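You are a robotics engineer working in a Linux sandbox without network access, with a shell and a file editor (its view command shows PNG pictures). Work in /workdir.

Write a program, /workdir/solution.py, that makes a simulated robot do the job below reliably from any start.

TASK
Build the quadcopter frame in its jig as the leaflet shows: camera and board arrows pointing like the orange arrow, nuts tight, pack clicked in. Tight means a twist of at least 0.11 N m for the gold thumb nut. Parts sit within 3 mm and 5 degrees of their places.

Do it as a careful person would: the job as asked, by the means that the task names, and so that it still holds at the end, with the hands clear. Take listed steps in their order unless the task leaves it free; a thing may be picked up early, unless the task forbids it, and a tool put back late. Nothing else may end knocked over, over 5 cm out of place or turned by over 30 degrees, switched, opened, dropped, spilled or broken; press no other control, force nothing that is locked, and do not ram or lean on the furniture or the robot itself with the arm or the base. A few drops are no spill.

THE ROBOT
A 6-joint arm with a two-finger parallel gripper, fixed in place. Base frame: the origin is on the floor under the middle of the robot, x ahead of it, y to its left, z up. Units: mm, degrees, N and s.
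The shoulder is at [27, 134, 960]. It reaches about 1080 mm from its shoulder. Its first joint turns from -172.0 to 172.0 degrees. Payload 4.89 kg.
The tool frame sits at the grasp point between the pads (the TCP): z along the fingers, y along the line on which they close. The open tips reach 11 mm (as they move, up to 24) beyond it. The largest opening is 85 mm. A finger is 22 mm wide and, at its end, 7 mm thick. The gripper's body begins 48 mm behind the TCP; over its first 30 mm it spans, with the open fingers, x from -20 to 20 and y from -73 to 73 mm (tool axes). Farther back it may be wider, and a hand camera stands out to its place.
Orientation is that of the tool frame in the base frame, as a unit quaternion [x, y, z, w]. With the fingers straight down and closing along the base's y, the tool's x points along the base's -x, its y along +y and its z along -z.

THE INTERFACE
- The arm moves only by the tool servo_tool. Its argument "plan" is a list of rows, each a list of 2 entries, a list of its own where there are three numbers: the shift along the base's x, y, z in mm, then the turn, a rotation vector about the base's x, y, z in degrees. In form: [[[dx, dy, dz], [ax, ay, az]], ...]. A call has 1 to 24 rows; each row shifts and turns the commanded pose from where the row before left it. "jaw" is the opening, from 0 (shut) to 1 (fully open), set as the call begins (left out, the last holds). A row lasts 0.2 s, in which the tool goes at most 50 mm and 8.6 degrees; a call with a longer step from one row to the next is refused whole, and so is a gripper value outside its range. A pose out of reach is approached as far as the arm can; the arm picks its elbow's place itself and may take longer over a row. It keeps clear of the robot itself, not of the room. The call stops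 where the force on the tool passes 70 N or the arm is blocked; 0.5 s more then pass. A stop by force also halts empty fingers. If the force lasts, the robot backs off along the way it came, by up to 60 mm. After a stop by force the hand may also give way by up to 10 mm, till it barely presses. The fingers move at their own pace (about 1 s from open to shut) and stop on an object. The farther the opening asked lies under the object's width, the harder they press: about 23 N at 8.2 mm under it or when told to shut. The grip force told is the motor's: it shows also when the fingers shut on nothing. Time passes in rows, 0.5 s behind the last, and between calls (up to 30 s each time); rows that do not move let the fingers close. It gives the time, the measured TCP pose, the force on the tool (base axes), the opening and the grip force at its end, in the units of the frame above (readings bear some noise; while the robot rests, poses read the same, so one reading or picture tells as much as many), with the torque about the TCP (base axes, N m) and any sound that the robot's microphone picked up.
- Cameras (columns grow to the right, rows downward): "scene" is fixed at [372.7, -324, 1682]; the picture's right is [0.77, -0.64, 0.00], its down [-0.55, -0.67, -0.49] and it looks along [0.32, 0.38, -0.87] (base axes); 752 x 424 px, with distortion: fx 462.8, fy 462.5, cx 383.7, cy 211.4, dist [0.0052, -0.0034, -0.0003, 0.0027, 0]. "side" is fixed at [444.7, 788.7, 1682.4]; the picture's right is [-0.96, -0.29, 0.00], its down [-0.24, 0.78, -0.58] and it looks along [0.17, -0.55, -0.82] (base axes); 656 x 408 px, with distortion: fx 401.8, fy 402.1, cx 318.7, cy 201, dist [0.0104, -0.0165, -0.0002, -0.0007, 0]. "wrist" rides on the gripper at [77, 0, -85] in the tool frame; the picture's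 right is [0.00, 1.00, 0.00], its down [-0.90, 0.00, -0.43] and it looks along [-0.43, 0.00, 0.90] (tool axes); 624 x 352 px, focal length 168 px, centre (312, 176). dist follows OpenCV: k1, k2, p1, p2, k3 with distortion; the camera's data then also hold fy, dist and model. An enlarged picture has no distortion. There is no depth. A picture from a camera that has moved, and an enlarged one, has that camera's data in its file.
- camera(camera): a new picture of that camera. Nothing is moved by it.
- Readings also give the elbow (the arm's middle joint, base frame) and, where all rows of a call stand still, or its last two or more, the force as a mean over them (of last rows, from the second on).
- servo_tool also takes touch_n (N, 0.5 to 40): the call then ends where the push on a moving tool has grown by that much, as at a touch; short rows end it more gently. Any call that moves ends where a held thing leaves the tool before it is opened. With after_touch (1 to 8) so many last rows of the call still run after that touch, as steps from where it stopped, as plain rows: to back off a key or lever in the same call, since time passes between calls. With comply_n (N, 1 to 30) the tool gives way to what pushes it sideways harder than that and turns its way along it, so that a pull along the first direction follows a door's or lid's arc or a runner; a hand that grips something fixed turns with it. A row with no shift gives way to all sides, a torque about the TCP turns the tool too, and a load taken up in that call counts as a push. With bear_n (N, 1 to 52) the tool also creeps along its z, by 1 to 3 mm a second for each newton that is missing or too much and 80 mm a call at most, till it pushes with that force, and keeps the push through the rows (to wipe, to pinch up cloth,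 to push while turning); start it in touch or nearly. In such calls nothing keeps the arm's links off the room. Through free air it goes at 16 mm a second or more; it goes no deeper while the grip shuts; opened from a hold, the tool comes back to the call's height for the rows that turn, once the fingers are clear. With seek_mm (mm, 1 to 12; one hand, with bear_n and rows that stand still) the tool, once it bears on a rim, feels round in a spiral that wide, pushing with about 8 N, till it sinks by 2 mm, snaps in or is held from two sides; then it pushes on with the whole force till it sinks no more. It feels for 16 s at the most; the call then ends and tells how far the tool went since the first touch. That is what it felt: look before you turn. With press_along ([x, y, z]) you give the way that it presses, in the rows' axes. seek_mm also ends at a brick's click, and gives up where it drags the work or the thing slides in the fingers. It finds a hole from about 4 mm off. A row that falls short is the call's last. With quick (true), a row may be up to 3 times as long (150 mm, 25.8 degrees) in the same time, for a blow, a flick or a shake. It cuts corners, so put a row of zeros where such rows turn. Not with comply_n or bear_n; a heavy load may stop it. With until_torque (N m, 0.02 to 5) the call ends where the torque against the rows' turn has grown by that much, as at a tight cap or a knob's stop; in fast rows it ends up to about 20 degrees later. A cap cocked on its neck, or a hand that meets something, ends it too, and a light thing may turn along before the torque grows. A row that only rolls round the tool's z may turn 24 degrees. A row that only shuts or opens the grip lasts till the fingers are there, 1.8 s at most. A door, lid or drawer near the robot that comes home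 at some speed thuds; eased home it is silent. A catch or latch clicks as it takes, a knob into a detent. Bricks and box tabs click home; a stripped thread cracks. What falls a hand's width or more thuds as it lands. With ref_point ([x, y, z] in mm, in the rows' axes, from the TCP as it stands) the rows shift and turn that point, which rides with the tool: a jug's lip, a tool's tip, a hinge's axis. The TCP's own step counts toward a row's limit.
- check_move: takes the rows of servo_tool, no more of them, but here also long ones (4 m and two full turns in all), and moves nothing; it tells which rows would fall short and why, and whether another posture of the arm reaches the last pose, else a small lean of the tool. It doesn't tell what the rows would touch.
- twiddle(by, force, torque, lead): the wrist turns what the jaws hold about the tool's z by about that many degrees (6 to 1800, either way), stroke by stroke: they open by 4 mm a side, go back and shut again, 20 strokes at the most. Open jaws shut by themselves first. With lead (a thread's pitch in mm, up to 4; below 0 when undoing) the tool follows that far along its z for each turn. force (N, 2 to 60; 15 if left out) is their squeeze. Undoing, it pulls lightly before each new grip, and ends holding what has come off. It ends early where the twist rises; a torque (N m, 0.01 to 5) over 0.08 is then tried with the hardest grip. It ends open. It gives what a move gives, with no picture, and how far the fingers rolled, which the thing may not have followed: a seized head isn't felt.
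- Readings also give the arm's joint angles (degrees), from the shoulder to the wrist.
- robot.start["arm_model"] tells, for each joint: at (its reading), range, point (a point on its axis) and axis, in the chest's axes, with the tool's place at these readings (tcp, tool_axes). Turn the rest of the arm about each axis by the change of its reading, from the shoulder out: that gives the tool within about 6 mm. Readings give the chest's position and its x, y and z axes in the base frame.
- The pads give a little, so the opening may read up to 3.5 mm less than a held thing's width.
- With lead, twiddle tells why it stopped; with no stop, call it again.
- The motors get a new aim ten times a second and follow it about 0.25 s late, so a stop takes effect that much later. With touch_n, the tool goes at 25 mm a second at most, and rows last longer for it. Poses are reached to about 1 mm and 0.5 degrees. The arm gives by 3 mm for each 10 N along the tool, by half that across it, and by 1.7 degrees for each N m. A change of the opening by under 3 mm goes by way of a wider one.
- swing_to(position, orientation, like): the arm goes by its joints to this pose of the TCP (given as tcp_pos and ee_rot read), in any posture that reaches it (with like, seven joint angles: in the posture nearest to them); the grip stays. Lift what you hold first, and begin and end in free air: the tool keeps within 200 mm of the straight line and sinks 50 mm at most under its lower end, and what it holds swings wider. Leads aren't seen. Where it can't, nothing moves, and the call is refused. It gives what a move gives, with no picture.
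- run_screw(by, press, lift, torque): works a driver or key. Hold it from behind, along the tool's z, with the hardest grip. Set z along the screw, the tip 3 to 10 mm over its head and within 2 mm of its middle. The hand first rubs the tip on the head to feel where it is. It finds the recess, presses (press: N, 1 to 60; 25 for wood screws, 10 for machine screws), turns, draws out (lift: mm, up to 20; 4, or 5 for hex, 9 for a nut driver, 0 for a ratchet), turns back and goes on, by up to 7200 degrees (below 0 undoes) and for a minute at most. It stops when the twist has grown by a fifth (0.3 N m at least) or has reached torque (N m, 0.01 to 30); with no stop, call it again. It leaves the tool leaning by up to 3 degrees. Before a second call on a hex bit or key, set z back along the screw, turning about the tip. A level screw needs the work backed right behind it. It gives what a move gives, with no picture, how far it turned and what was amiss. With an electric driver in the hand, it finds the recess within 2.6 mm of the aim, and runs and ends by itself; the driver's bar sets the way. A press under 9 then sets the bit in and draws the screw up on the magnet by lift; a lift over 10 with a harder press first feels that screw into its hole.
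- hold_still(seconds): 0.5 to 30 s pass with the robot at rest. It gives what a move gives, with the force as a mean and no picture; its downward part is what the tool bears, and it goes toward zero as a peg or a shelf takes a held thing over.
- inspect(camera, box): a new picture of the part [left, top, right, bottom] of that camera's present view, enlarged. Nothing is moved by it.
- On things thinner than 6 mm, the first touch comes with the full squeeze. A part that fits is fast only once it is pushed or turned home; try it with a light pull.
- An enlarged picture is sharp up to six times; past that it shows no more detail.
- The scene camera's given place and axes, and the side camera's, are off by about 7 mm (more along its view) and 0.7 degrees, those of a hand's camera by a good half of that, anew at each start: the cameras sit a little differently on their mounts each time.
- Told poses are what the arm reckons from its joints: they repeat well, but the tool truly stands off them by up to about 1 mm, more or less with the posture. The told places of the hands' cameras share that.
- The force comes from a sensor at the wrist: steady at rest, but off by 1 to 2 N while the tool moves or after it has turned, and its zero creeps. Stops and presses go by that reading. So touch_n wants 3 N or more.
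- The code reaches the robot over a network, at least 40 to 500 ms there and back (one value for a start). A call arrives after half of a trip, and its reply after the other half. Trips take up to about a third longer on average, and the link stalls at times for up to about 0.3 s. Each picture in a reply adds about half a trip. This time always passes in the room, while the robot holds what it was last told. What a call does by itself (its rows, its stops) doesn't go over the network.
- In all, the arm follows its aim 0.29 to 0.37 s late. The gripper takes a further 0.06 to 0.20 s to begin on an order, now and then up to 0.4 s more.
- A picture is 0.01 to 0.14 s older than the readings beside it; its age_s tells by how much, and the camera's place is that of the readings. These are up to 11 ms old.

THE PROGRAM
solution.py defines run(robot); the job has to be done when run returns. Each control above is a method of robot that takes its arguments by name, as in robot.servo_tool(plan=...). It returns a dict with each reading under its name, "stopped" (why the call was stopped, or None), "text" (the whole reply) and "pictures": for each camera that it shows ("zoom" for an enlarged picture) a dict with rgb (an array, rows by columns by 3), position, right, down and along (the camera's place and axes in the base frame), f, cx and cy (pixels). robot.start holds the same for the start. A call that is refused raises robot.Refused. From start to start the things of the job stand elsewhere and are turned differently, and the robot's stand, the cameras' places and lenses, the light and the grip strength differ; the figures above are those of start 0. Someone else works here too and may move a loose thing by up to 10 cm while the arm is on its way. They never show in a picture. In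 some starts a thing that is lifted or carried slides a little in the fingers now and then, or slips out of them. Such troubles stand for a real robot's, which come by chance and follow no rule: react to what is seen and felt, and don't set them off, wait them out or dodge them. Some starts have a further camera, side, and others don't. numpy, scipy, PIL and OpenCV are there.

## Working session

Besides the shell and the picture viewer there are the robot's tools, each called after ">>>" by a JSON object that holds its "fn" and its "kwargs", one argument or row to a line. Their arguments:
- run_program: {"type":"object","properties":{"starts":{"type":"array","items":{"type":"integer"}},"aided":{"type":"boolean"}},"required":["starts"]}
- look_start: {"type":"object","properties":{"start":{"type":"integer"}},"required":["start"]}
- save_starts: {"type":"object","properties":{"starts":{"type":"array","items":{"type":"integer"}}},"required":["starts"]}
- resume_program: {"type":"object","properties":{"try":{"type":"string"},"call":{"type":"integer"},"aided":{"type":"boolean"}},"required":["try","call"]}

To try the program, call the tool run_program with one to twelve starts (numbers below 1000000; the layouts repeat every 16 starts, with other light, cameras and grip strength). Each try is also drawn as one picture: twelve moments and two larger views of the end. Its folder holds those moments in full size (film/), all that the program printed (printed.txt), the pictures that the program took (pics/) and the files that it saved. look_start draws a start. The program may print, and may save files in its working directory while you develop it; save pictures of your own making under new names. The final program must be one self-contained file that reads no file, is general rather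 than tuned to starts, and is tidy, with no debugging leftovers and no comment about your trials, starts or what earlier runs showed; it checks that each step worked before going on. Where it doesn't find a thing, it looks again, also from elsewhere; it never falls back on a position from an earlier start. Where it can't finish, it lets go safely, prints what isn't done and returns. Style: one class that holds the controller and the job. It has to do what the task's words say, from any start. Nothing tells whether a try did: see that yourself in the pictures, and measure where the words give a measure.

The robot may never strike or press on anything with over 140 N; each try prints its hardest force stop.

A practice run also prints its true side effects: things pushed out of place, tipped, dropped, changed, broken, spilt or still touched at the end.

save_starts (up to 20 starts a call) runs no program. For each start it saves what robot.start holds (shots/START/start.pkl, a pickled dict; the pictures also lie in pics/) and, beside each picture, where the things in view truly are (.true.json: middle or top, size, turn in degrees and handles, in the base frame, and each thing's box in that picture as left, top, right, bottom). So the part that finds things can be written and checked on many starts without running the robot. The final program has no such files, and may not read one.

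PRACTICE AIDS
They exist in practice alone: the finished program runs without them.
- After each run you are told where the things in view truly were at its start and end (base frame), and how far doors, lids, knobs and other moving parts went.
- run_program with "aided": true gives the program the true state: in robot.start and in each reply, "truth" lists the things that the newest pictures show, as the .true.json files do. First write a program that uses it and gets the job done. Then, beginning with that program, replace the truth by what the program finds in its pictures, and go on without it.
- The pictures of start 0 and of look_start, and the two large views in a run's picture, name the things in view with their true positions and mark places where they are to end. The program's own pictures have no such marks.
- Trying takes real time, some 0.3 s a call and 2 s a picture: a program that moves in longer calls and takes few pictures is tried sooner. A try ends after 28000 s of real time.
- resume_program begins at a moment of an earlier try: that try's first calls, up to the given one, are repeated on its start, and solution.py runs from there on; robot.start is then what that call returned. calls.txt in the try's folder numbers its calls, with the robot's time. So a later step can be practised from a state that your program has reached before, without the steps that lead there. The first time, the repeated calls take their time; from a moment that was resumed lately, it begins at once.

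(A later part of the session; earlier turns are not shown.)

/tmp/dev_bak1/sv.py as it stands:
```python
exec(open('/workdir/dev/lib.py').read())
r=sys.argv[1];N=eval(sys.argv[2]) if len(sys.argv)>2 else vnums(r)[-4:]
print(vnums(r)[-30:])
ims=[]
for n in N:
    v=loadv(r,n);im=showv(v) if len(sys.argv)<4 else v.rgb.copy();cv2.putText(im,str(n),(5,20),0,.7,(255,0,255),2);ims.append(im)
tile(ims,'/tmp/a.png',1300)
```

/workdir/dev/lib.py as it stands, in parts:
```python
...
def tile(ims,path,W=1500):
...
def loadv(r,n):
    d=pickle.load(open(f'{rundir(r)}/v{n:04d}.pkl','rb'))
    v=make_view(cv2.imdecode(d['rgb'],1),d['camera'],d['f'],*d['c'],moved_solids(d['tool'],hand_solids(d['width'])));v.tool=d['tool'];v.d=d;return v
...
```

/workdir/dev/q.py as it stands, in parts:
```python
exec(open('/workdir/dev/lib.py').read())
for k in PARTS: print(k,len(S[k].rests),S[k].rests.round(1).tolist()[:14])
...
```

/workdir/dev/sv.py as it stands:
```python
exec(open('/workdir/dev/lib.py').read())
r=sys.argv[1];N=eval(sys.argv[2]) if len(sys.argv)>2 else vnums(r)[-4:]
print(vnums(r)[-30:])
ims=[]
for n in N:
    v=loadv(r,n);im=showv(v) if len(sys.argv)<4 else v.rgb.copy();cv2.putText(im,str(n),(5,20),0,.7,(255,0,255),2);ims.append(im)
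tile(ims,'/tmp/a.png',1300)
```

```bash
cd /workdir; ls runs; cat runs/017_start6/log.txt | cut -c1-260 | head -90
```

```text
002_start1
003_start0
004_start0
005_start0
006_start0
007_start0
008_start4
009_start0
011_start12
012_start16
012_start17
012_start18
012_start19
013_start10
013_start11
013_start12
013_start13
013_start14
013_start15
013_start4
013_start5
013_start6
013_start7
013_start8
013_start9
014_start0
014_start14
015_start14
016_start14
017_start0
017_start14
017_start2
017_start6
  38   49.5 * servo_tool {} z870.40 F [ 1.6  1.3 -1.5] M [-0.04  0.24 -0.03] w 85.10 | 
  44   60.6 * servo_tool {} z850.30 F [-1.2 -2.1  1.1] M [ 0.12 -0.14 -0.02] w 85.10 | 
  46   63.1 * servo_tool {} z871.80 F [-1.7 -1.9  1.2] M [ 0.2  -0.27  0.01] w 85.10 | 
  47   63.1 recognised <board tray [747.4 -89.8 753.7] yaw -90 tilt 0> <leaflet [1032.1  189.7  870.8] yaw -82 tilt 0>
  47   63.1 recognised <arm tray [728.9 535.3 748.7] yaw -88 tilt 0> <plate tray [558.2 240.1 749.7] yaw -88 tilt 0>
  47   63.1 recognised <pack [ 710.8 -290.8  753.5] yaw 59 tilt 3> <bottom [759.4 204.7 768.5] yaw 173 tilt 1> <clamp [815.1  -2.9 760.5] yaw 89 tilt 1>? <purple [ 735.6 -178.6  759. ] yaw -90 tilt 1>? <aerial [681.6 -26.9 754.2] yaw -87 tilt 33>? <camera [ 54
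  47   63.1 recognised <nut [ 993.3 -110.9  746.9] yaw 77 tilt 2> <arm [714.8 705.5 762.3] yaw 36 tilt 1>? <nut [ 898.5 -174.9  746.7] yaw -103 tilt 3>? <arm [585.1 524.  761.3] yaw 28 tilt 3>? <nut [ 590.7 -193.8  744. ] yaw 103 tilt 4>? <arm [599.1 408.6 768
  48   89.6   * servo_tool {} z806.40 F [-1.6 -1.6  1.5] M [ 0.12 -0.24  0.01] w 85.10 | mean force: [-1.26, -1.75, 1.25]
  51   92.1   best_fit <nut [ 590.7 -193.8  744. ] yaw 103 tilt 4> (<..>,<..>) 25 -> <fit 0.64 m0.64 seen182 [[ 592.05 -192.72  740.65] [ 3.6  3.9 -0.9]]>
  51   92.1 examine <nut [ 590.7 -193.8  744. ] yaw 103 tilt 4> [[739.42 192.91 871.42] [155.9  90.    0. ]] -> True <nut [ 592.4 -193.1  746.1] yaw 137 tilt 5>
  55   96.8   best_fit <purple [ 735.6 -178.6  759. ] yaw -90 tilt 1> (<..>,<..>) 25 -> <fit 0.56 m0.56 seen956 [[ 735.08 -178.98  755.18] [ -1.2  -0.5 -90.4]]>
  55   96.8 examine <purple [ 735.6 -178.6  759. ] yaw -90 tilt 1> [[ 590.61 -193.73  806.03] [-155.9  -90.     0. ]] -> True <purple [ 735.1 -178.9  759. ] yaw -90 tilt 1>
  58  100.6   * servo_tool {} z821.50 F [-1.5 -1.5  1.5] M [ 0.11 -0.22  0.01] w 85.10 | mean force: [-1.22, -0.99, 1.31]
  59  100.6   best_fit <green [ 814.9 -178.7  759.5] yaw 90 tilt 4> (<..>,<..>) 25 -> <fit 0.60 m0.60 seen931 [[ 814.87 -179.13  755.42] [ 0.3 -0.4 89.4]]>
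  59  100.6 examine <green [ 814.9 -178.7  759.5] yaw 90 tilt 4> [[ 735.49 -178.51  821.06] [-155.9  -90.     0. ]] -> True <green [ 814.9 -179.2  759.2] yaw 89 tilt 0>
  60  102.8   * servo_tool {} z809.30 F [-1.7 -1.2  1.5] M [ 0.07 -0.25  0.03] w 85.10 | mean force: [-1.19, -1.45, 1.45]
  63  105.3   best_fit <nut [ 898.5 -174.9  746.7] yaw -103 tilt 3> (<..>,<..>) 25 -> <fit 0.61 m0.61 seen182 [[ 898.26 -173.93  740.62] [ 4.9  6.3 -1.3]]>
  63  105.3 examine <nut [ 898.5 -174.9  746.7] yaw -103 tilt 3> [[ 814.9  -178.71  821.54] [155.9  90.    0. ]] -> True <nut [ 898.9 -174.4  746.1] yaw 141 tilt 8>
  67  111.2   best_fit <camera [ 540.8 -141.1  758.2] yaw -24 tilt 1> (<..>,<..>) 25 -> <fit 0.63 m0.63 seen694 [[ 535.24 -139.85  739.59] [  0.3   1.1 -23.8]]>
  67  111.2 examine <camera [ 540.8 -141.1  758.2] yaw -24 tilt 1> [[ 898.54 -174.9   808.79] [155.9  90.   -0. ]] -> True <camera [ 541.4 -142.6  756.2] yaw -24 tilt 1>
  68  113.8   * servo_tool {} z821.50 F [-1.7 -1.4  1.5] M [ 0.07 -0.23  0.01] w 85.10 | mean force: [-0.85, -1.37, 1.33]
  70  115.5   * servo_tool {} z821.70 F [-1.6 -1.7  1.5] M [ 0.13 -0.23  0.01] w 85.10 | mean force: [-1.18, -1.1, 1.27]
  71  115.5   best_fit <blue [814.5 -95.9 759.1] yaw -1 tilt 0> (<..>,<..>) 25 -> <fit 0.62 m0.62 seen912 [[814.95 -95.98 755.17] [-0.2 -0.1 -0.5]]>
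  71  115.5 examine <blue [814.5 -95.9 759.1] yaw -1 tilt 0> [[ 540.8  -141.16  820.1 ] [155.9  90.   -0. ]] -> True <blue [815. -96. 759.] yaw -1 tilt 0>
  74  120.7   * servo_tool {} z816.00 F [-1.6 -1.4  1.4] M [ 0.1  -0.22  0.01] w 85.10 | mean force: [-1.38, -1.4, 1.31]
  75  120.7   best_fit <aerial [681.6 -26.9 754.2] yaw -87 tilt 33> (<..>,<..>) 25 -> <fit 0.56 m0.56 seen827 [[683.14 -63.58 748.12] [-25.  -25.9 -84.3]]>
  75  120.7 examine <aerial [681.6 -26.9 754.2] yaw -87 tilt 33> [[814.48 -95.85 821.14] [155.9  90.    0. ]] -> True <aerial [681.3 -27.2 754.1] yaw -87 tilt 33>
  79  125.3   best_fit <clamp [815.1  -2.9 760.5] yaw 89 tilt 1> (<..>,<..>) 25 -> <fit 0.59 m0.59 seen851 [[815.18  -3.15 758.4 ] [ 1.3  0.4 89.4]]>
  79  125.3 examine <clamp [815.1  -2.9 760.5] yaw 89 tilt 1> [[681.61 -26.94 816.18] [155.9  90.    0. ]] -> True <clamp [815.2  -3.2 759.9] yaw 89 tilt 1>
  82  130.1   * servo_tool {} z823.70 F [-2.1 -1.3  1. ] M [ 0.08 -0.31  0.04] w 85.10 | mean force: [-1.19, -0.65, 1.3]
  83  130.1   best_fit <clip [568.7  67.  761.6] yaw 82 tilt 10> (<..>,<..>) 25 -> <fit 0.59 m0.59 seen1682 [[567.75  67.77 755.12] [ 8.3 -7.2 82.1]]>
  83  130.1 examine <clip [568.7  67.  761.6] yaw 82 tilt 10> [[815.12  -2.87 822.5 ] [155.9  90.   -0. ]] -> True <clip [567.8  66.5 762. ] yaw 82 tilt 10>
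  86  137.5   * servo_tool {} z809.10 F [-1.9 -1.2  1.8] M [ 0.09 -0.27  0.02] w 85.10 | mean force: [-1.52, -1.15, 1.4]
  87  137.5   best_fit <nut [827.3 317.1 747.2] yaw 2 tilt 90> (<..>,<..>) 25 -> <fit 0.67 m0.67 seen143 [[826.06 312.23 748.65] [ -2.8 126.3 128. ]]>
  87  137.5 examine <nut [827.3 317.1 747.2] yaw 2 tilt 90> [[568.69  67.01 823.61] [155.9  90.    0. ]] -> True <nut [825.9 317.7 748.7] yaw -89 tilt 89>
  91  142.8   best_fit <arm [599.1 408.6 768.8] yaw 115 tilt 6> (<..>,<..>) 25 -> <fit 0.64 m0.64 seen1082 [[630.16 346.41 746.74] [  0.2   0.1 115. ]]>
  91  142.8 examine <arm [599.1 408.6 768.8] yaw 115 tilt 6> [[827.31 317.15 809.15] [155.9  90.    0. ]] -> True <arm [601.5 407.9 766.4] yaw 115 tilt 0>
  92  145.0   * servo_tool {} z823.70 F [-1.4 -1.6  1.6] M [ 0.16 -0.2   0.02] w 85.10 | mean force: [-1.47, -1.4, 1.32]
  94  147.5   * servo_tool {} z824.00 F [-1.7 -1.5  1.3] M [ 0.12 -0.23  0.01] w 85.10 | mean force: [-1.57, -1.51, 1.39]
  95  147.5   best_fit <arm [585.1 524.  761.3] yaw 28 tilt 3> (<..>,<..>) 25 -> <fit 0.59 m0.59 seen1096 [[526.71 491.89 739.92] [-0.9 -3.3 28.6]]>
  95  147.5 examine <arm [585.1 524.  761.3] yaw 28 tilt 3> [[599.3  408.56 830.83] [155.9  90.    0. ]] -> True <arm [585.  524.4 762.9] yaw 29 tilt 3>
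  96  151.7   * servo_tool {} z808.90 F [-1.6 -2.5  1.5] M [ 0.22 -0.19  0.09] w 85.10 | mean force: [-1.58, -2.42, 1.49]
  98  154.2   * servo_tool {} z827.10 F [-1.5 -2.2  1.4] M [ 0.17 -0.17  0.07] w 85.10 | mean force: [-1.62, -2.3, 1.58]
  99  154.2   best_fit <arm [835.2 578.7 766.7] yaw 151 tilt 3> (<..>,<..>) 25 -> <fit 0.50 m0.50 seen1150 [[895.8  547.   746.47] [  0.3   0.6 152. ]]>
  99  154.2 examine <arm [835.2 578.7 766.7] yaw 151 tilt 3> [[585.11 524.01 823.33] [155.9  90.    0. ]] -> True <arm [836.  579.  766.1] yaw 152 tilt 1>
 100  158.0   * servo_tool {} z803.20 F [-1.7 -2.2  1.5] M [ 0.16 -0.2   0.03] w 85.10 | mean force: [-1.56, -2.02, 1.45]
 102  160.5   * servo_tool {} z822.80 F [-1.9 -2.2  1.3] M [ 0.17 -0.24  0.04] w 85.10 | mean force: [-1.69, -2.24, 1.34]
 103  160.5   best_fit <arm [714.8 705.5 762.3] yaw 36 tilt 1> (<..>,<..>) 25 -> <fit 0.63 m0.63 seen1086 [[660.19 666.1  740.47] [ 0.5  0.4 35.9]]>
 103  160.5 examine <arm [714.8 705.5 762.3] yaw 36 tilt 1> [[822.34 569.12 826.58] [-153.1  -88.4  -23.1]] -> True <arm [715.3 705.8 759.7] yaw 36 tilt 1>
 103  160.5 CHECKPOINT 103 done 0 cpu 33
 103  160.5 CHECKPOINT 103 done 0 cpu 33
 107  168.0     best_fit <bottom [759.4 204.7 768.5] yaw 173 tilt 1> (<..>,<..>) 25 -> <fit 0.77 m0.77 seen1213 [[759.72 205.3  745.72] [ -0.3  -0.5 173.2]]>
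 107  168.0   examine <bottom [759.4 204.7 768.5] yaw 173 tilt 1> [[779.24 202.37 767.28] [ 10.8 179.3   0.8]] -> True <bottom [759.6 205.2 768.2] yaw 173 tilt 0>
 107  168.0     plan_parking <bottom [759.6 205.2 768.2] yaw 173 tilt 0> -> <plan w56 at[-68.   0.  21.] pitch0 d0.5 gap7 c3.9>
 111  176.9       * servo_tool {} z771.00 F [-0.2  0.4  6.7] M [-0.15  0.02  0.01] w 46.10 | mean force: [0.02, 0.3, 4.85]
 112  178.7     pick <bottom [759.6 205.2 768.2] yaw 173 tilt 0> <plan w56 at[-68.   0.  21.] pitch0 d0.5 gap7 c3.9> -> False
 112  178.7   park <bottom [759.6 205.2 768.2] yaw 173 tilt 0> -> True
 116  182.6     best_fit <bottom [759.6 205.2 766.6] yaw 173 tilt 0> (<..>,<..>) 25 -> <fit 0.72 m0.72 seen1195 [[761.92 210.13 745.56] [ -1.1  -0.5 170.9]]>
 116  182.6   examine <bottom [759.6 205.2 766.6] yaw 173 tilt 0> [[827.05 196.89 802.48] [ 10.7 179.5   0.5]] -> True <bottom [761.6 210.  768.1] yaw 171 tilt 1>
 116  182.6     plan_parking <bottom [761.6 210.  768.1] yaw 171 tilt 1> -> <plan w56 at[-68.   0.  21.] pitch0 d0.6 gap7 c3.9>
 117  188.9       * servo_tool {} z830.60 F [ 1.5  2.2 -2.3] M [-0.22  0.24 -0.05] w 70.40 | 
 118  190.5       * servo_tool {} z818.00 F [ 2.1  2.6 -1.8] M [-0.25  0.31 -0.03] w 70.40 | mean force: [2.22, 2.4, -1.97]
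 119  191.5       * servo_tool {} z818.20 F [ 2.2  2.3 -1.8] M [-0.2   0.32 -0.03] w 70.40 | mean force: [2.13, 2.37, -1.89]
 123  200.2       * servo_tool {'touch_n': 4} z772.30 F [0.1 0.1 0.7] M [-0.03 -0.04  0.03] w 46.10 | stopped in row 6: TOUCH
 124  202.0     pick <bottom [761.6 210.  768.1] yaw 171 tilt 1> <plan w56 at[-68.   0.  21.] pitch0 d0.6 gap7 c3.9> -> False
 124  202.0   park <bottom [761.6 210.  768.1] yaw 171 tilt 1> -> True
 128  207.4     best_fit <bottom [761.6 210.  767.3] yaw 171 tilt 1> (<..>,<..>) 25 -> <fit 0.72 m0.72 seen1182 [[761.31 212.59 745.81] [  0.6   0.4 167.8]]>
 128  207.4   examine <bottom [761.6 210.  767.3] yaw 171 tilt 1> [[828.34 199.1  808.38] [-179.1   14.3   -1.1]] -> True <bottom [761.5 212.7 768.3] yaw 168 tilt 0>
 128  207.4     plan_parking <bottom [761.5 212.7 768.3] yaw 168 tilt 0> -> None
 128  207.4   park <bottom [761.5 212.7 768.3] yaw 168 tilt 0> -> False
 132  213.6     best_fit <bottom [761.5 212.7 768.3] yaw 168 tilt 0> (<..>,<..>) 25 -> <fit 0.71 m0.71 seen1183 [[761.41 212.48 745.82] [  0.5   0.2 167.8]]>
 132  213.6   examine <bottom [761.5 212.7 768.3] yaw 168 tilt 0> [[760.77 209.65 829.18] [-179.1   14.2   -1. ]] -> True <bottom [761.5 212.5 768.3] yaw 168 tilt 0>
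 132  213.6     plan_parking <bottom [761.5 212.5 768.3] yaw 168 tilt 0> -> None
 132  213.6   park <bottom [761.5 212.5 768.3] yaw 168 tilt 0> -> False
 136  219.5     best_fit <bottom [761.5 212.5 768.3] yaw 168 tilt 0> (<..>,<..>) 25 -> <fit 0.71 m0.71 seen1189 [[761.26 212.59 745.31] [  0.9   0.6 167.8]]>
 136  219.5   examine <bottom [761.5 212.5 768.3] yaw 168 tilt 0> [[760.69 212.23 830.24] [-179.1   14.1   -0.9]] -> True <bottom [761.5 212.7 767.8] yaw 168 tilt 1>
 136  219.5     plan_parking <bottom [761.5 212.7 767.8] yaw 168 tilt 1> -> None
 136  219.5   park <bottom [761.5 212.7 767.8] yaw 168 tilt 1> -> False
 140  225.3     best_fit <bottom [761.5 212.7 767.8] yaw 168 tilt 1> (<..>,<..>) 25 -> <fit 0.68 m0.68 seen1183 [[761.07 212.66 745.48] [  1.    0.3 167.8]]>
 140  225.3   examine <bottom [761.5 212.7 767.8] yaw 168 tilt 1> [[760.88 212.13 830.31] [-179.1   14.1   -0.9]] -> True <bottom [761.3 212.7 768. ] yaw 168 tilt 1>
 140  225.3     plan_parking <bottom [761.3 212.7 768. ] yaw 168 tilt 1> -> None
 140  225.3   park <bottom [761.3 212.7 768. ] yaw 168 tilt 1> -> False
 144  231.6     best_fit <bottom [761.3 212.7 768. ] yaw 168 tilt 1> (<..>,<..>) 25 -> <fit 0.72 m0.72 seen1180 [[761.29 212.73 745.27] [  1.1   0.1 167.8]]>
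 144  231.6   examine <bottom [761.3 212.7 768. ] yaw 168 tilt 1> [[760.73 212.36 829.8 ] [-179.1   14.    -0.8]] -> True <bottom [761.6 212.7 767.8] yaw 168 tilt 1>
 144  231.6     plan_parking <bottom [761.6 212.7 767.8] yaw 168 tilt 1> -> None
 144  231.6   park <bottom [761.6 212.7 767.8] yaw 168 tilt 1> -> False
 148  237.5     best_fit <bottom [761.6 212.7 767.8] yaw 168 tilt 1> (<..>,<..>) 25 -> <fit 0.72 m0.72 seen1180 [[761.15 212.64 745.68] [  0.6   0.  167.8]]>
 148  237.5   examine <bottom [761.6 212.7 767.8] yaw 168 tilt 1> [[760.73 212.31 829.96] [-179.1   14.    -0.8]] -> True <bottom [761.3 212.6 768.2] yaw 168 tilt 0>
 148  237.5     plan_parking <bottom [761.3 212.6 768.2] yaw 168 tilt 0> -> None
 148  237.5   park <bottom [761.3 212.6 768.2] yaw 168 tilt 0> -> False
```

View /workdir/start0/pics/000_scene.png

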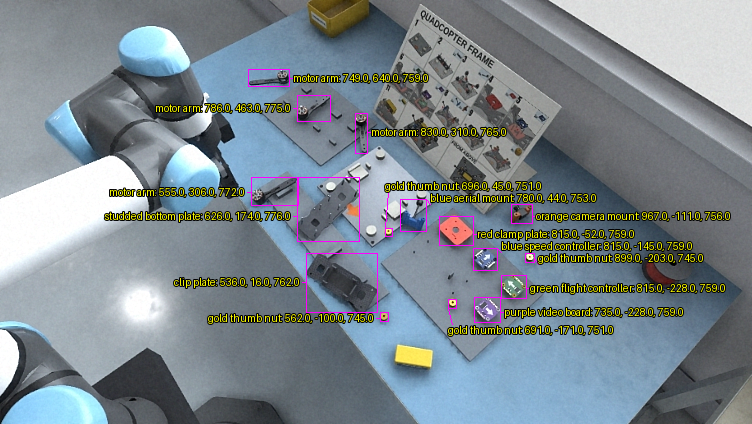

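```bash
cd /workdir/dev; python sv.py 017_start6 "[105,107,114,116]"; cat /workdir/runs/017_start6/calls.txt | sed -n 107,113p | cut -c1-600
```

```text
[77, 79, 81, 83, 85, 87, 89, 91, 93, 95, 97, 99, 101, 103, 105, 107, 114, 116, 126, 128, 130, 132, 134, 136, 138, 140, 142, 144, 146, 148]
107 168.1 s inspect
108 170.6 s servo_tool
109 171.6 s servo_tool
110 175.3 s servo_tool
111 176.9 s servo_tool
112 178.7 s servo_tool
113 180.9 s servo_tool
```

View /tmp/a.png

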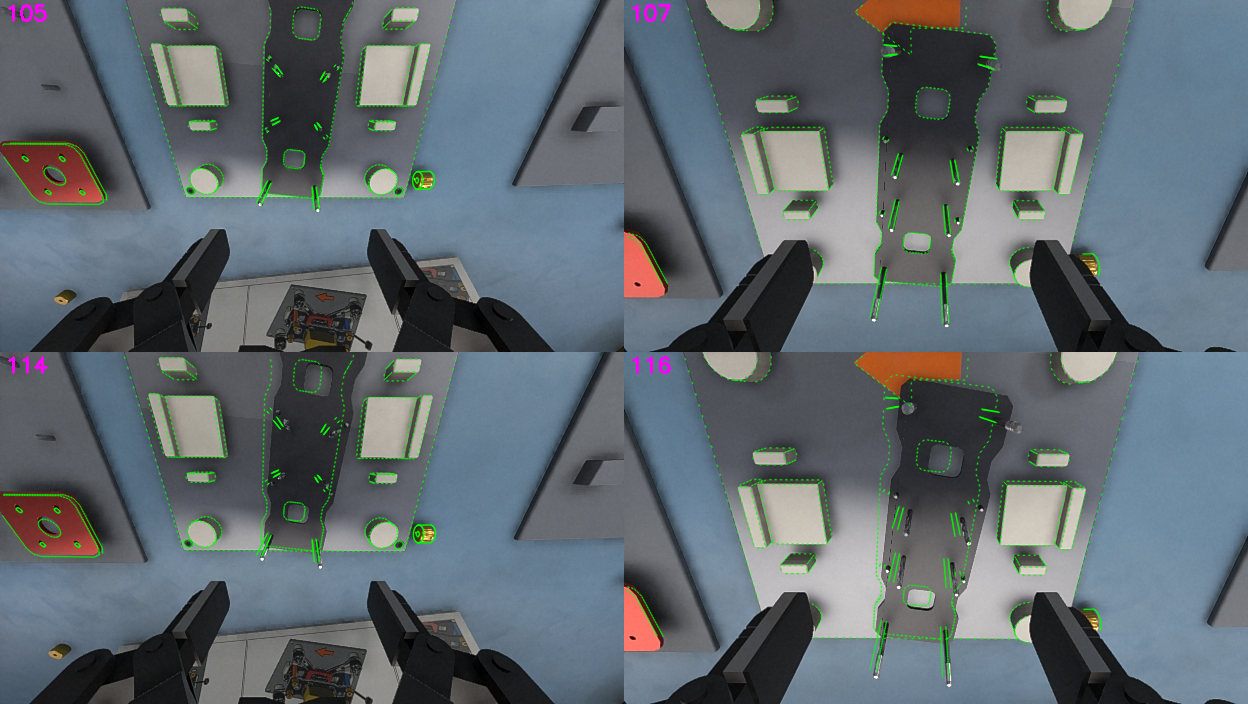

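```bash
cd /workdir; grep -E "inserted|line up|in place|frame|height|heard|left the|twiddle" runs/017_start0/log.txt | cut -c1-330 | tail -75 | sed 's/time_s.*chest axes[^|]*//' | cut -c1-250
```

```text
 299  518.5     inserted 0.65
 302  521.7   in place <fit 0.67 m0.00 seen351 [[744.5  150.58 768.47] [ 3.7 -3.4 90.1]]> [[-0.16 -0.39  2.06] [ 0.1 -3.3 -0.1]]
 314  540.2     line up [[ 0.45 -0.22  0.26] [ 0.5  0.  -0.1]]
 315  544.5     inserted 0.78
 318  547.6   in place <fit 0.79 m0.00 seen435 [[744.1  150.74 770.73] [  3.    2.7 -89.7]]> [[-0.04 -0.01  1.32] [0.3 2.3 0. ]]
 332  573.0     line up [[-1.24  0.71  0.14] [-0.2 -0.2 -0.2]]
 334  575.0     line up [[ 0.32 -0.99 -0.05] [-0.3 -0.3  0.2]]
 336  577.0     line up [[ 0.03  0.62 -0.03] [-0.  -0.1 -0.3]]
 337  580.3     inserted 0.49
 340  583.3   in place <fit 0.79 m0.00 seen450 [[744.67 150.62 778.54] [  3.3   2.8 -89.7]]> [[-0.1   0.55  1.13] [0.4 2.6 0. ]]
 352  601.4     line up [[-1.21  0.1   0.34] [ 0.2  0.3 -0.2]]
 354  603.3     line up [[ 0.37  0.05 -0.38] [-0.  -0.1  0.4]]
 355  606.0     inserted 0.61
 358  608.9   in place <fit 0.86 m0.00 seen473 [[744.31 150.2  786.62] [  3.1   2.8 -89.6]]> [[0.14 0.17 1.22] [0.3 2.5 0.2]]
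 370  629.8     line up [[-0.14  0.05 -0.22] [ 0.2 -0.4 -0. ]]
 372  631.7     line up [[-0.12  0.12  0.69] [-0.1 -0.1 -0.1]]
 374  638.7     inserted 1.07
 377  642.7   in place <fit 0.69 m0.00 seen313 [[744.4  221.29 763.1 ] [  1.1   0.7 -89.9]]> [[-0.41  0.56  0.13] [ 0.3 -0.1 -0.1]]
 414  710.7     line up [[-0.26 -1.15 -0.23] [-0.  -0.1 -0.1]]
 416  712.7     line up [[ 0.31 -0.31 -0.4 ] [ 0.1 -0.  -0.1]]
 418  719.8     inserted -0.34
 421  723.8   in place <fit 0.59 m0.00 seen303 [[744.35  80.63 758.75] [  1.3   1.2 -90.2]]> [[ 0.31 -0.02 -1.1 ] [ 0.2  0.3 -0.5]]
 435  753.0     line up [[ 1.38  1.93 -0.04] [ 0.2  0.5 -0.2]]
 437  755.0     line up [[-0.34  0.06 -0.51] [-0.3  0.2  0.2]]
 438  757.7     inserted 0.50
 441  761.3   in place <fit 0.59 m0.00 seen621 [[744.11 149.61 794.33] [ 2.4 -1.2 90.5]]> [[-0.56  0.04 -0.06] [ 0.7 -1.   0.3]]
 453  785.6     line up [[-0.75  1.03 -0.71] [ 0.  1. -0.]]
 455  787.6     line up [[-0.2  -0.32  0.85] [0.1 5.3 0. ]]
 457  789.7     line up [[0.56 0.36 0.04] [ 0.1 -0.3  0. ]]
 458  791.6     inserted 3.49
 459  856.5   * twiddle {'by': 1800, 'force': 15, 'torque': 0.135, 'lead': 0.7} z824.80 F [-0.6 -0.7  0.6] M [ 0.12 -0.08 -0.01] w 23.60 | mean force: [-1.04, -0.46, 0.48] / fingers rolled: 1000.0 / strokes: 7
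 460  856.5   height 3.53
 461  917.9   * twiddle {'by': 1800, 'force': 15, 'torque': 0.135, 'lead': 0.7} z825.00 F [-1.2 -0.7  0.9] M [ 0.14 -0.18 -0.01] w 24.50 | mean force: [-1.11, -0.68, 0.85] / fingers rolled: 900.0 / strokes: 6
 462  917.9   height 3.70
 463  954.1   * twiddle {'by': 1800, 'force': 15, 'torque': 0.135, 'lead': 0.7} z825.30 F [ 0.4  0.6 -0.3] M [-0.11  0.05  0.02] w 24.50 | mean force: [0.32, 0.28, -0.61] / fingers rolled: 264.0 / strokes: 4 / stopped: the twist at the wrist rose to 
 464  954.1   height 4.19
 466  956.3   in place <fit 0.69 m0.00 seen86 [[765.44  80.64 795.35] [  1.   -1.  120.2]]> [[ 0.36 -0.24 -0.48] [ 0.3 -0.   0. ]]
 478  976.3     line up [[ 0.2  -0.71  0.19] [-0.1  0.6 -0. ]]
 480  978.2     line up [[-0.45  0.54 -0.23] [0.4 0.  0. ]]
 481  980.8     inserted -0.12
 482 1044.1   * twiddle {'by': 1800, 'force': 15, 'torque': 0.135, 'lead': 0.7} z823.10 F [-1.7 -1.6  1.5] M [ 0.29 -0.24 -0.03] w 23.90 | mean force: [-1.53, -1.72, 1.37] / fingers rolled: 1030.0 / strokes: 7
 483 1044.1   height -1.52
 484 1105.6   * twiddle {'by': 1800, 'force': 15, 'torque': 0.135, 'lead': 0.7} z821.90 F [-1.7 -1.3  1.7] M [ 0.25 -0.23 -0.03] w 23.20 | mean force: [-1.64, -1.54, 1.58] / fingers rolled: 900.0 / strokes: 6
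 485 1105.6   height -2.72
 486 1141.3   * twiddle {'by': 1800, 'force': 15, 'torque': 0.135, 'lead': 0.7} z821.70 F [ 0.3  0.1 -0.4] M [-0.04  0.04 -0.01] w 23.20 | mean force: [0.07, 0.0, -0.38] / fingers rolled: 239.0 / strokes: 4 / stopped: the twist at the wrist rose to t
 487 1141.3   height -2.91
 489 1143.4   in place <fit 0.68 m0.00 seen92 [[722.55 219.58 796.26] [  1.4  -1.1 150.2]]> [[ 0.05  0.59 -2.71] [ 0.6 -0.5 -0. ]]
 501 1164.3     line up [[ 0.53  0.72 -0.06] [0.2 0.2 0. ]]
 503 1166.3     line up [[-1.89 -0.01 -2.89] [0.6 4.1 0. ]]
 505 1168.6     line up [[0.03 0.01 0.03] [-0.3 -0.2 -0. ]]
 506 1171.1     inserted 0.46
 507 1235.1   * twiddle {'by': 1800, 'force': 15, 'torque': 0.135, 'lead': 0.7} z827.40 F [-1.5 -2.   1.5] M [ 0.37 -0.24 -0.06] w 23.20 | mean force: [-1.79, -2.08, 1.35] / fingers rolled: 1050.0 / strokes: 7
 508 1235.1   height 0.22
 509 1296.8   * twiddle {'by': 1800, 'force': 15, 'torque': 0.135, 'lead': 0.7} z826.20 F [-1.4 -1.9  1.6] M [ 0.37 -0.24 -0.05] w 23.20 | mean force: [-1.66, -2.15, 1.49] / fingers rolled: 900.0 / strokes: 6
 510 1296.8   height -0.99
 511 1341.7   * twiddle {'by': 1800, 'force': 15, 'torque': 0.135, 'lead': 0.7} z825.70 F [ 0.  -0.2 -0.5] M [ 0.04 -0.05 -0.02] w 23.20 | mean force: [-0.14, -0.17, -0.48] / fingers rolled: 381.0 / strokes: 5 / stopped: the twist at the wrist rose t
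 512 1341.7   height -1.64
 514 1343.8   in place <fit 0.65 m0.00 seen81 [[764.27 219.34 796.64] [  -2.     1.2 -179.8]]> [[ 0.63  0.87 -2.26] [ 0.5 -1.2 -0.1]]
 564 1419.2     line up [[-0.53  0.01  0.35] [-0.1 -1.  -0. ]]
 566 1421.2     line up [[-0.4   0.23  0.12] [ 0.1 -0.2  0. ]]
 567 1423.3     inserted 3.07
 568 1487.3   * twiddle {'by': 1800, 'force': 15, 'torque': 0.135, 'lead': 0.7} z823.70 F [-1.7 -1.8  2.3] M [ 0.33 -0.23 -0.02] w 23.20 | mean force: [-1.65, -1.83, 2.0] / fingers rolled: 1060.0 / strokes: 7
 569 1487.3   height 2.35
 570 1548.8   * twiddle {'by': 1800, 'force': 15, 'torque': 0.135, 'lead': 0.7} z823.60 F [-2.1 -2.1  1.8] M [ 0.37 -0.31 -0.03] w 23.20 | mean force: [-2.13, -2.16, 1.86] / fingers rolled: 900.0 / strokes: 6
 571 1548.8   height 2.25
 572 1582.6   * twiddle {'by': 1800, 'force': 15, 'torque': 0.135, 'lead': 0.7} z823.50 F [-0.6 -0.8  0.2] M [ 0.09 -0.11 -0.03] w 23.20 | mean force: [-0.63, -0.61, 0.34] / fingers rolled: 201.0 / strokes: 4 / stopped: the twist at the wrist rose to
 573 1582.6   height 2.18
 575 1584.7   in place <fit 0.72 m0.00 seen94 [[723.12  80.25 794.83] [  -0.7    1.6 -179.8]]> [[ 0.3  -0.19 -1.05] [ 0.3 -0.4 -0. ]]
 587 1603.5     line up [[ 0.1  -0.19  0.29] [-0.1  0.3  0.2]]
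 588 1606.4     inserted -0.76
 589 1609.0   * servo_tool {'bear_n': 12} z827.60 F [-2.6 -0.4 10.5] M [0.16 0.08 0.02] w 34.10 | mean force: [-2.39, -0.51, 8.85] / heard: snap
 589 1609.0   height -1.96 time_s: 1609.0 / tcp_pos: [744.9, 149.6, 827.6] / ee_rot: [0.705, 0.709, 0.009, -0.009] / contact_force: [-2.6, -0.4, 10.5] / mean force: [-2.39, -0.51, 8.85] / wrist_torque: [0.16, 0.08, 0.02] / gripper_width: 34.1 / gripp
 590 1611.6   height -2.06 time_s: 1611.6 / tcp_pos: [745.2, 149.6, 827.5] / ee_rot: [0.705, 0.709, 0.008, -0.008] / contact_force: [-4.4, -0.1, 18.7] / mean force: [-4.56, -0.21, 17.72] / wrist_torque: [0.08, 0.14, 0.0] / gripper_width: 34.1 / gripp
 591 1614.1   height -11.36 time_s: 1614.1 / tcp_pos: [745.7, 149.8, 818.2] / ee_rot: [0.705, 0.709, 0.009, -0.006] / contact_force: [-2.4, 0.2, 22.6] / mean force: [-3.61, -0.54, 22.57] / wrist_torque: [0.05, 0.07, 0.01] / gripper_width: 34.1 / grip
 594 1619.7   in place <fit 0.00 m0.00 seen0 [[744.16 150.1  797.4 ] [ 1.1 -0.9 90.2]]> [[0. 0. 0.] [0. 0. 0.]]
```

```bash
cd /workdir; grep -E "heard|left the" runs/01[4-7]_start*/log.txt | sed 's/time_s.*chest axes//' | cut -c1-330 ; grep -c inserted runs/017*/log.txt; grep -E "inserted" runs/017_start14/log.txt | awk '{printf "%s:%s ", $1,$4}'; echo;  grep -E "inserted" runs/017_start2/log.txt | awk '{printf "%s:%s ", $1,$4}'
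```

```text
runs/014_start14/log.txt: 165  285.9       * servo_tool {} z808.00 F [-1.3 -2.1  0.8] M [ 0.3  -0.16 -0.1 ] w 0.00 | stopped in row 16: the held thing left the tool; the commanded pose is now the measured one
runs/017_start0/log.txt: 589 1609.0   * servo_tool {'bear_n': 12} z827.60 F [-2.6 -0.4 10.5] M [0.16 0.08 0.02] w 34.10 | mean force: [-2.39, -0.51, 8.85] / heard: snap
runs/017_start0/log.txt: 589 1609.0   height -1.96 : [[1.0, 0.0, 0.0003], [0.0, 1.0, 0.0001], [-0.0003, -0.0001, 1.0]] / heard: snap
runs/017_start14/log.txt: 217  361.6       * servo_tool {} z810.00 F [-5.3 -7.9  2.9] M [ 1.09 -0.66 -0.35] w 0.00 | heard: thud / stopped in row 12: the held thing left the tool; the commanded pose is now the measured one
runs/017_start14/log.txt: 410  683.3     * servo_tool {} z846.50 F [-0.4  1.   1.5] M [-0.07 -0.09 -0.04] w 2.70 | stopped in row 8: the held thing left the tool; the commanded pose is now the measured one
runs/017_start14/log.txt: 528 1614.9     * servo_tool {} z858.00 F [-0.3  1.3  0.4] M [-0.17 -0.04 -0.07] w 20.30 | stopped in row 23: the held thing left the tool; the commanded pose is now the measured one
runs/017_start2/log.txt:  58  106.5   * servo_tool {} z810.40 F [ 3.6 -3.5  0.8] M [0.59 0.51 0.09] w 85.20 | mean force: [3.79, -3.4, 0.77] / heard: thud
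runs/017_start0/log.txt:18
runs/017_start14/log.txt:27
runs/017_start2/log.txt:9
runs/017_start6/log.txt:0
92:2.37 99:2.30 106:4.54 113:4.60 118:-0.19 150:0.16 167:0.50 201:0.83 238:-0.20 254:0.79 273:0.52 293:0.08 311:0.58 360:0.57 377:-2.04 396:-0.52 424:2.94 447:3.40 468:3.09 505:-1.11 556:15.85 561:13.04 564:13.04 569:12.83 574:13.13 579:13.04 605:5.30 
148:-0.63 179:0.50 198:0.61 216:0.25 237:0.22 255:0.68 274:-0.04 294:0.41 314:0.43 
```

```bash
cd /workdir/dev; sed -n '/^ 49[0-9]/p;/^ 50[0-6]/p' ../runs/017_start0/log.txt | cut -c1-220; python - <<'E'
exec(open('/workdir/dev/lib.py').read())
ims=[]
for n in (453,455,457,501,503,505):
    v=loadv('017_start0',n); im=v.rgb[:,130:500].copy(); cv2.putText(im,str(n),(5,20),0,.7,(255,0,255),2); ims.append(im)
tile(ims,'/tmp/a.png',1200)
E
```

```text
 493 1149.5     best_fit <nut [561.  -99.6 745.5] yaw 2 tilt 6> (<..>,<..>) 25 -> <fit 0.65 m0.65 seen183 [[560.57 -99.83 740.18] [  -2.     6.5 -128.3]]>
 493 1149.5   examine <nut [561.  -99.6 745.5] yaw 2 tilt 6> [[558.66 -99.72 769.77] [ -3.3 174.4   0.2]] -> True <nut [ 560.9 -100.2  745.7] yaw 133 tilt 6>
 499 1159.9     see_held -> [[ 562.28 -102.58  779.63] [ -69.3 -160.7   -3.2]] [[ 0.62 -0.24 25.73] [-179.8   -0.    -1. ]]
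 499 1159.9   pick <nut [ 560.9 -100.2  745.7] yaw 133 tilt 6> <plan w16 at[ 0.  0. 30.] pitch0 d4.3 gap7 c0.0> -> True
 501 1164.3     see_held -> [[765.3  219.2  834.09] [   0.6 -179.1   -2.1]] [[ 0.52 -0.34 25.75] [-179.7   -0.    -1.6]]
 501 1164.3     line up [[ 0.53  0.72 -0.06] [0.2 0.2 0. ]]
 503 1166.3     see_held -> [[765.91 219.96 834.  ] [   0.6 -179.1   -2.1]] [[-1.32 -0.38 28.45] [-179.2   -0.1   -7.8]]
 503 1166.3     line up [[-1.89 -0.01 -2.89] [0.6 4.1 0. ]]
 505 1168.6     see_held -> [[766.12 219.37 836.86] [   0.5 -174.9   -3.5]] [[-1.28 -0.37 28.43] [-179.1   -0.1   -7.6]]
 505 1168.6     line up [[0.03 0.01 0.03] [-0.3 -0.2 -0. ]]
 506 1171.1     * servo_tool {'touch_n': 5.0} z827.80 F [ 0.1 -0.1  1. ] M [ 0.   -0.02  0.01] w 14.90 | stopped in row 8: TOUCH
 506 1171.1     inserted 0.46
 506 1171.1   insert [[764.89 220.16 798.92] [  -0.1    2.  -179.8]] 7 -> True
```

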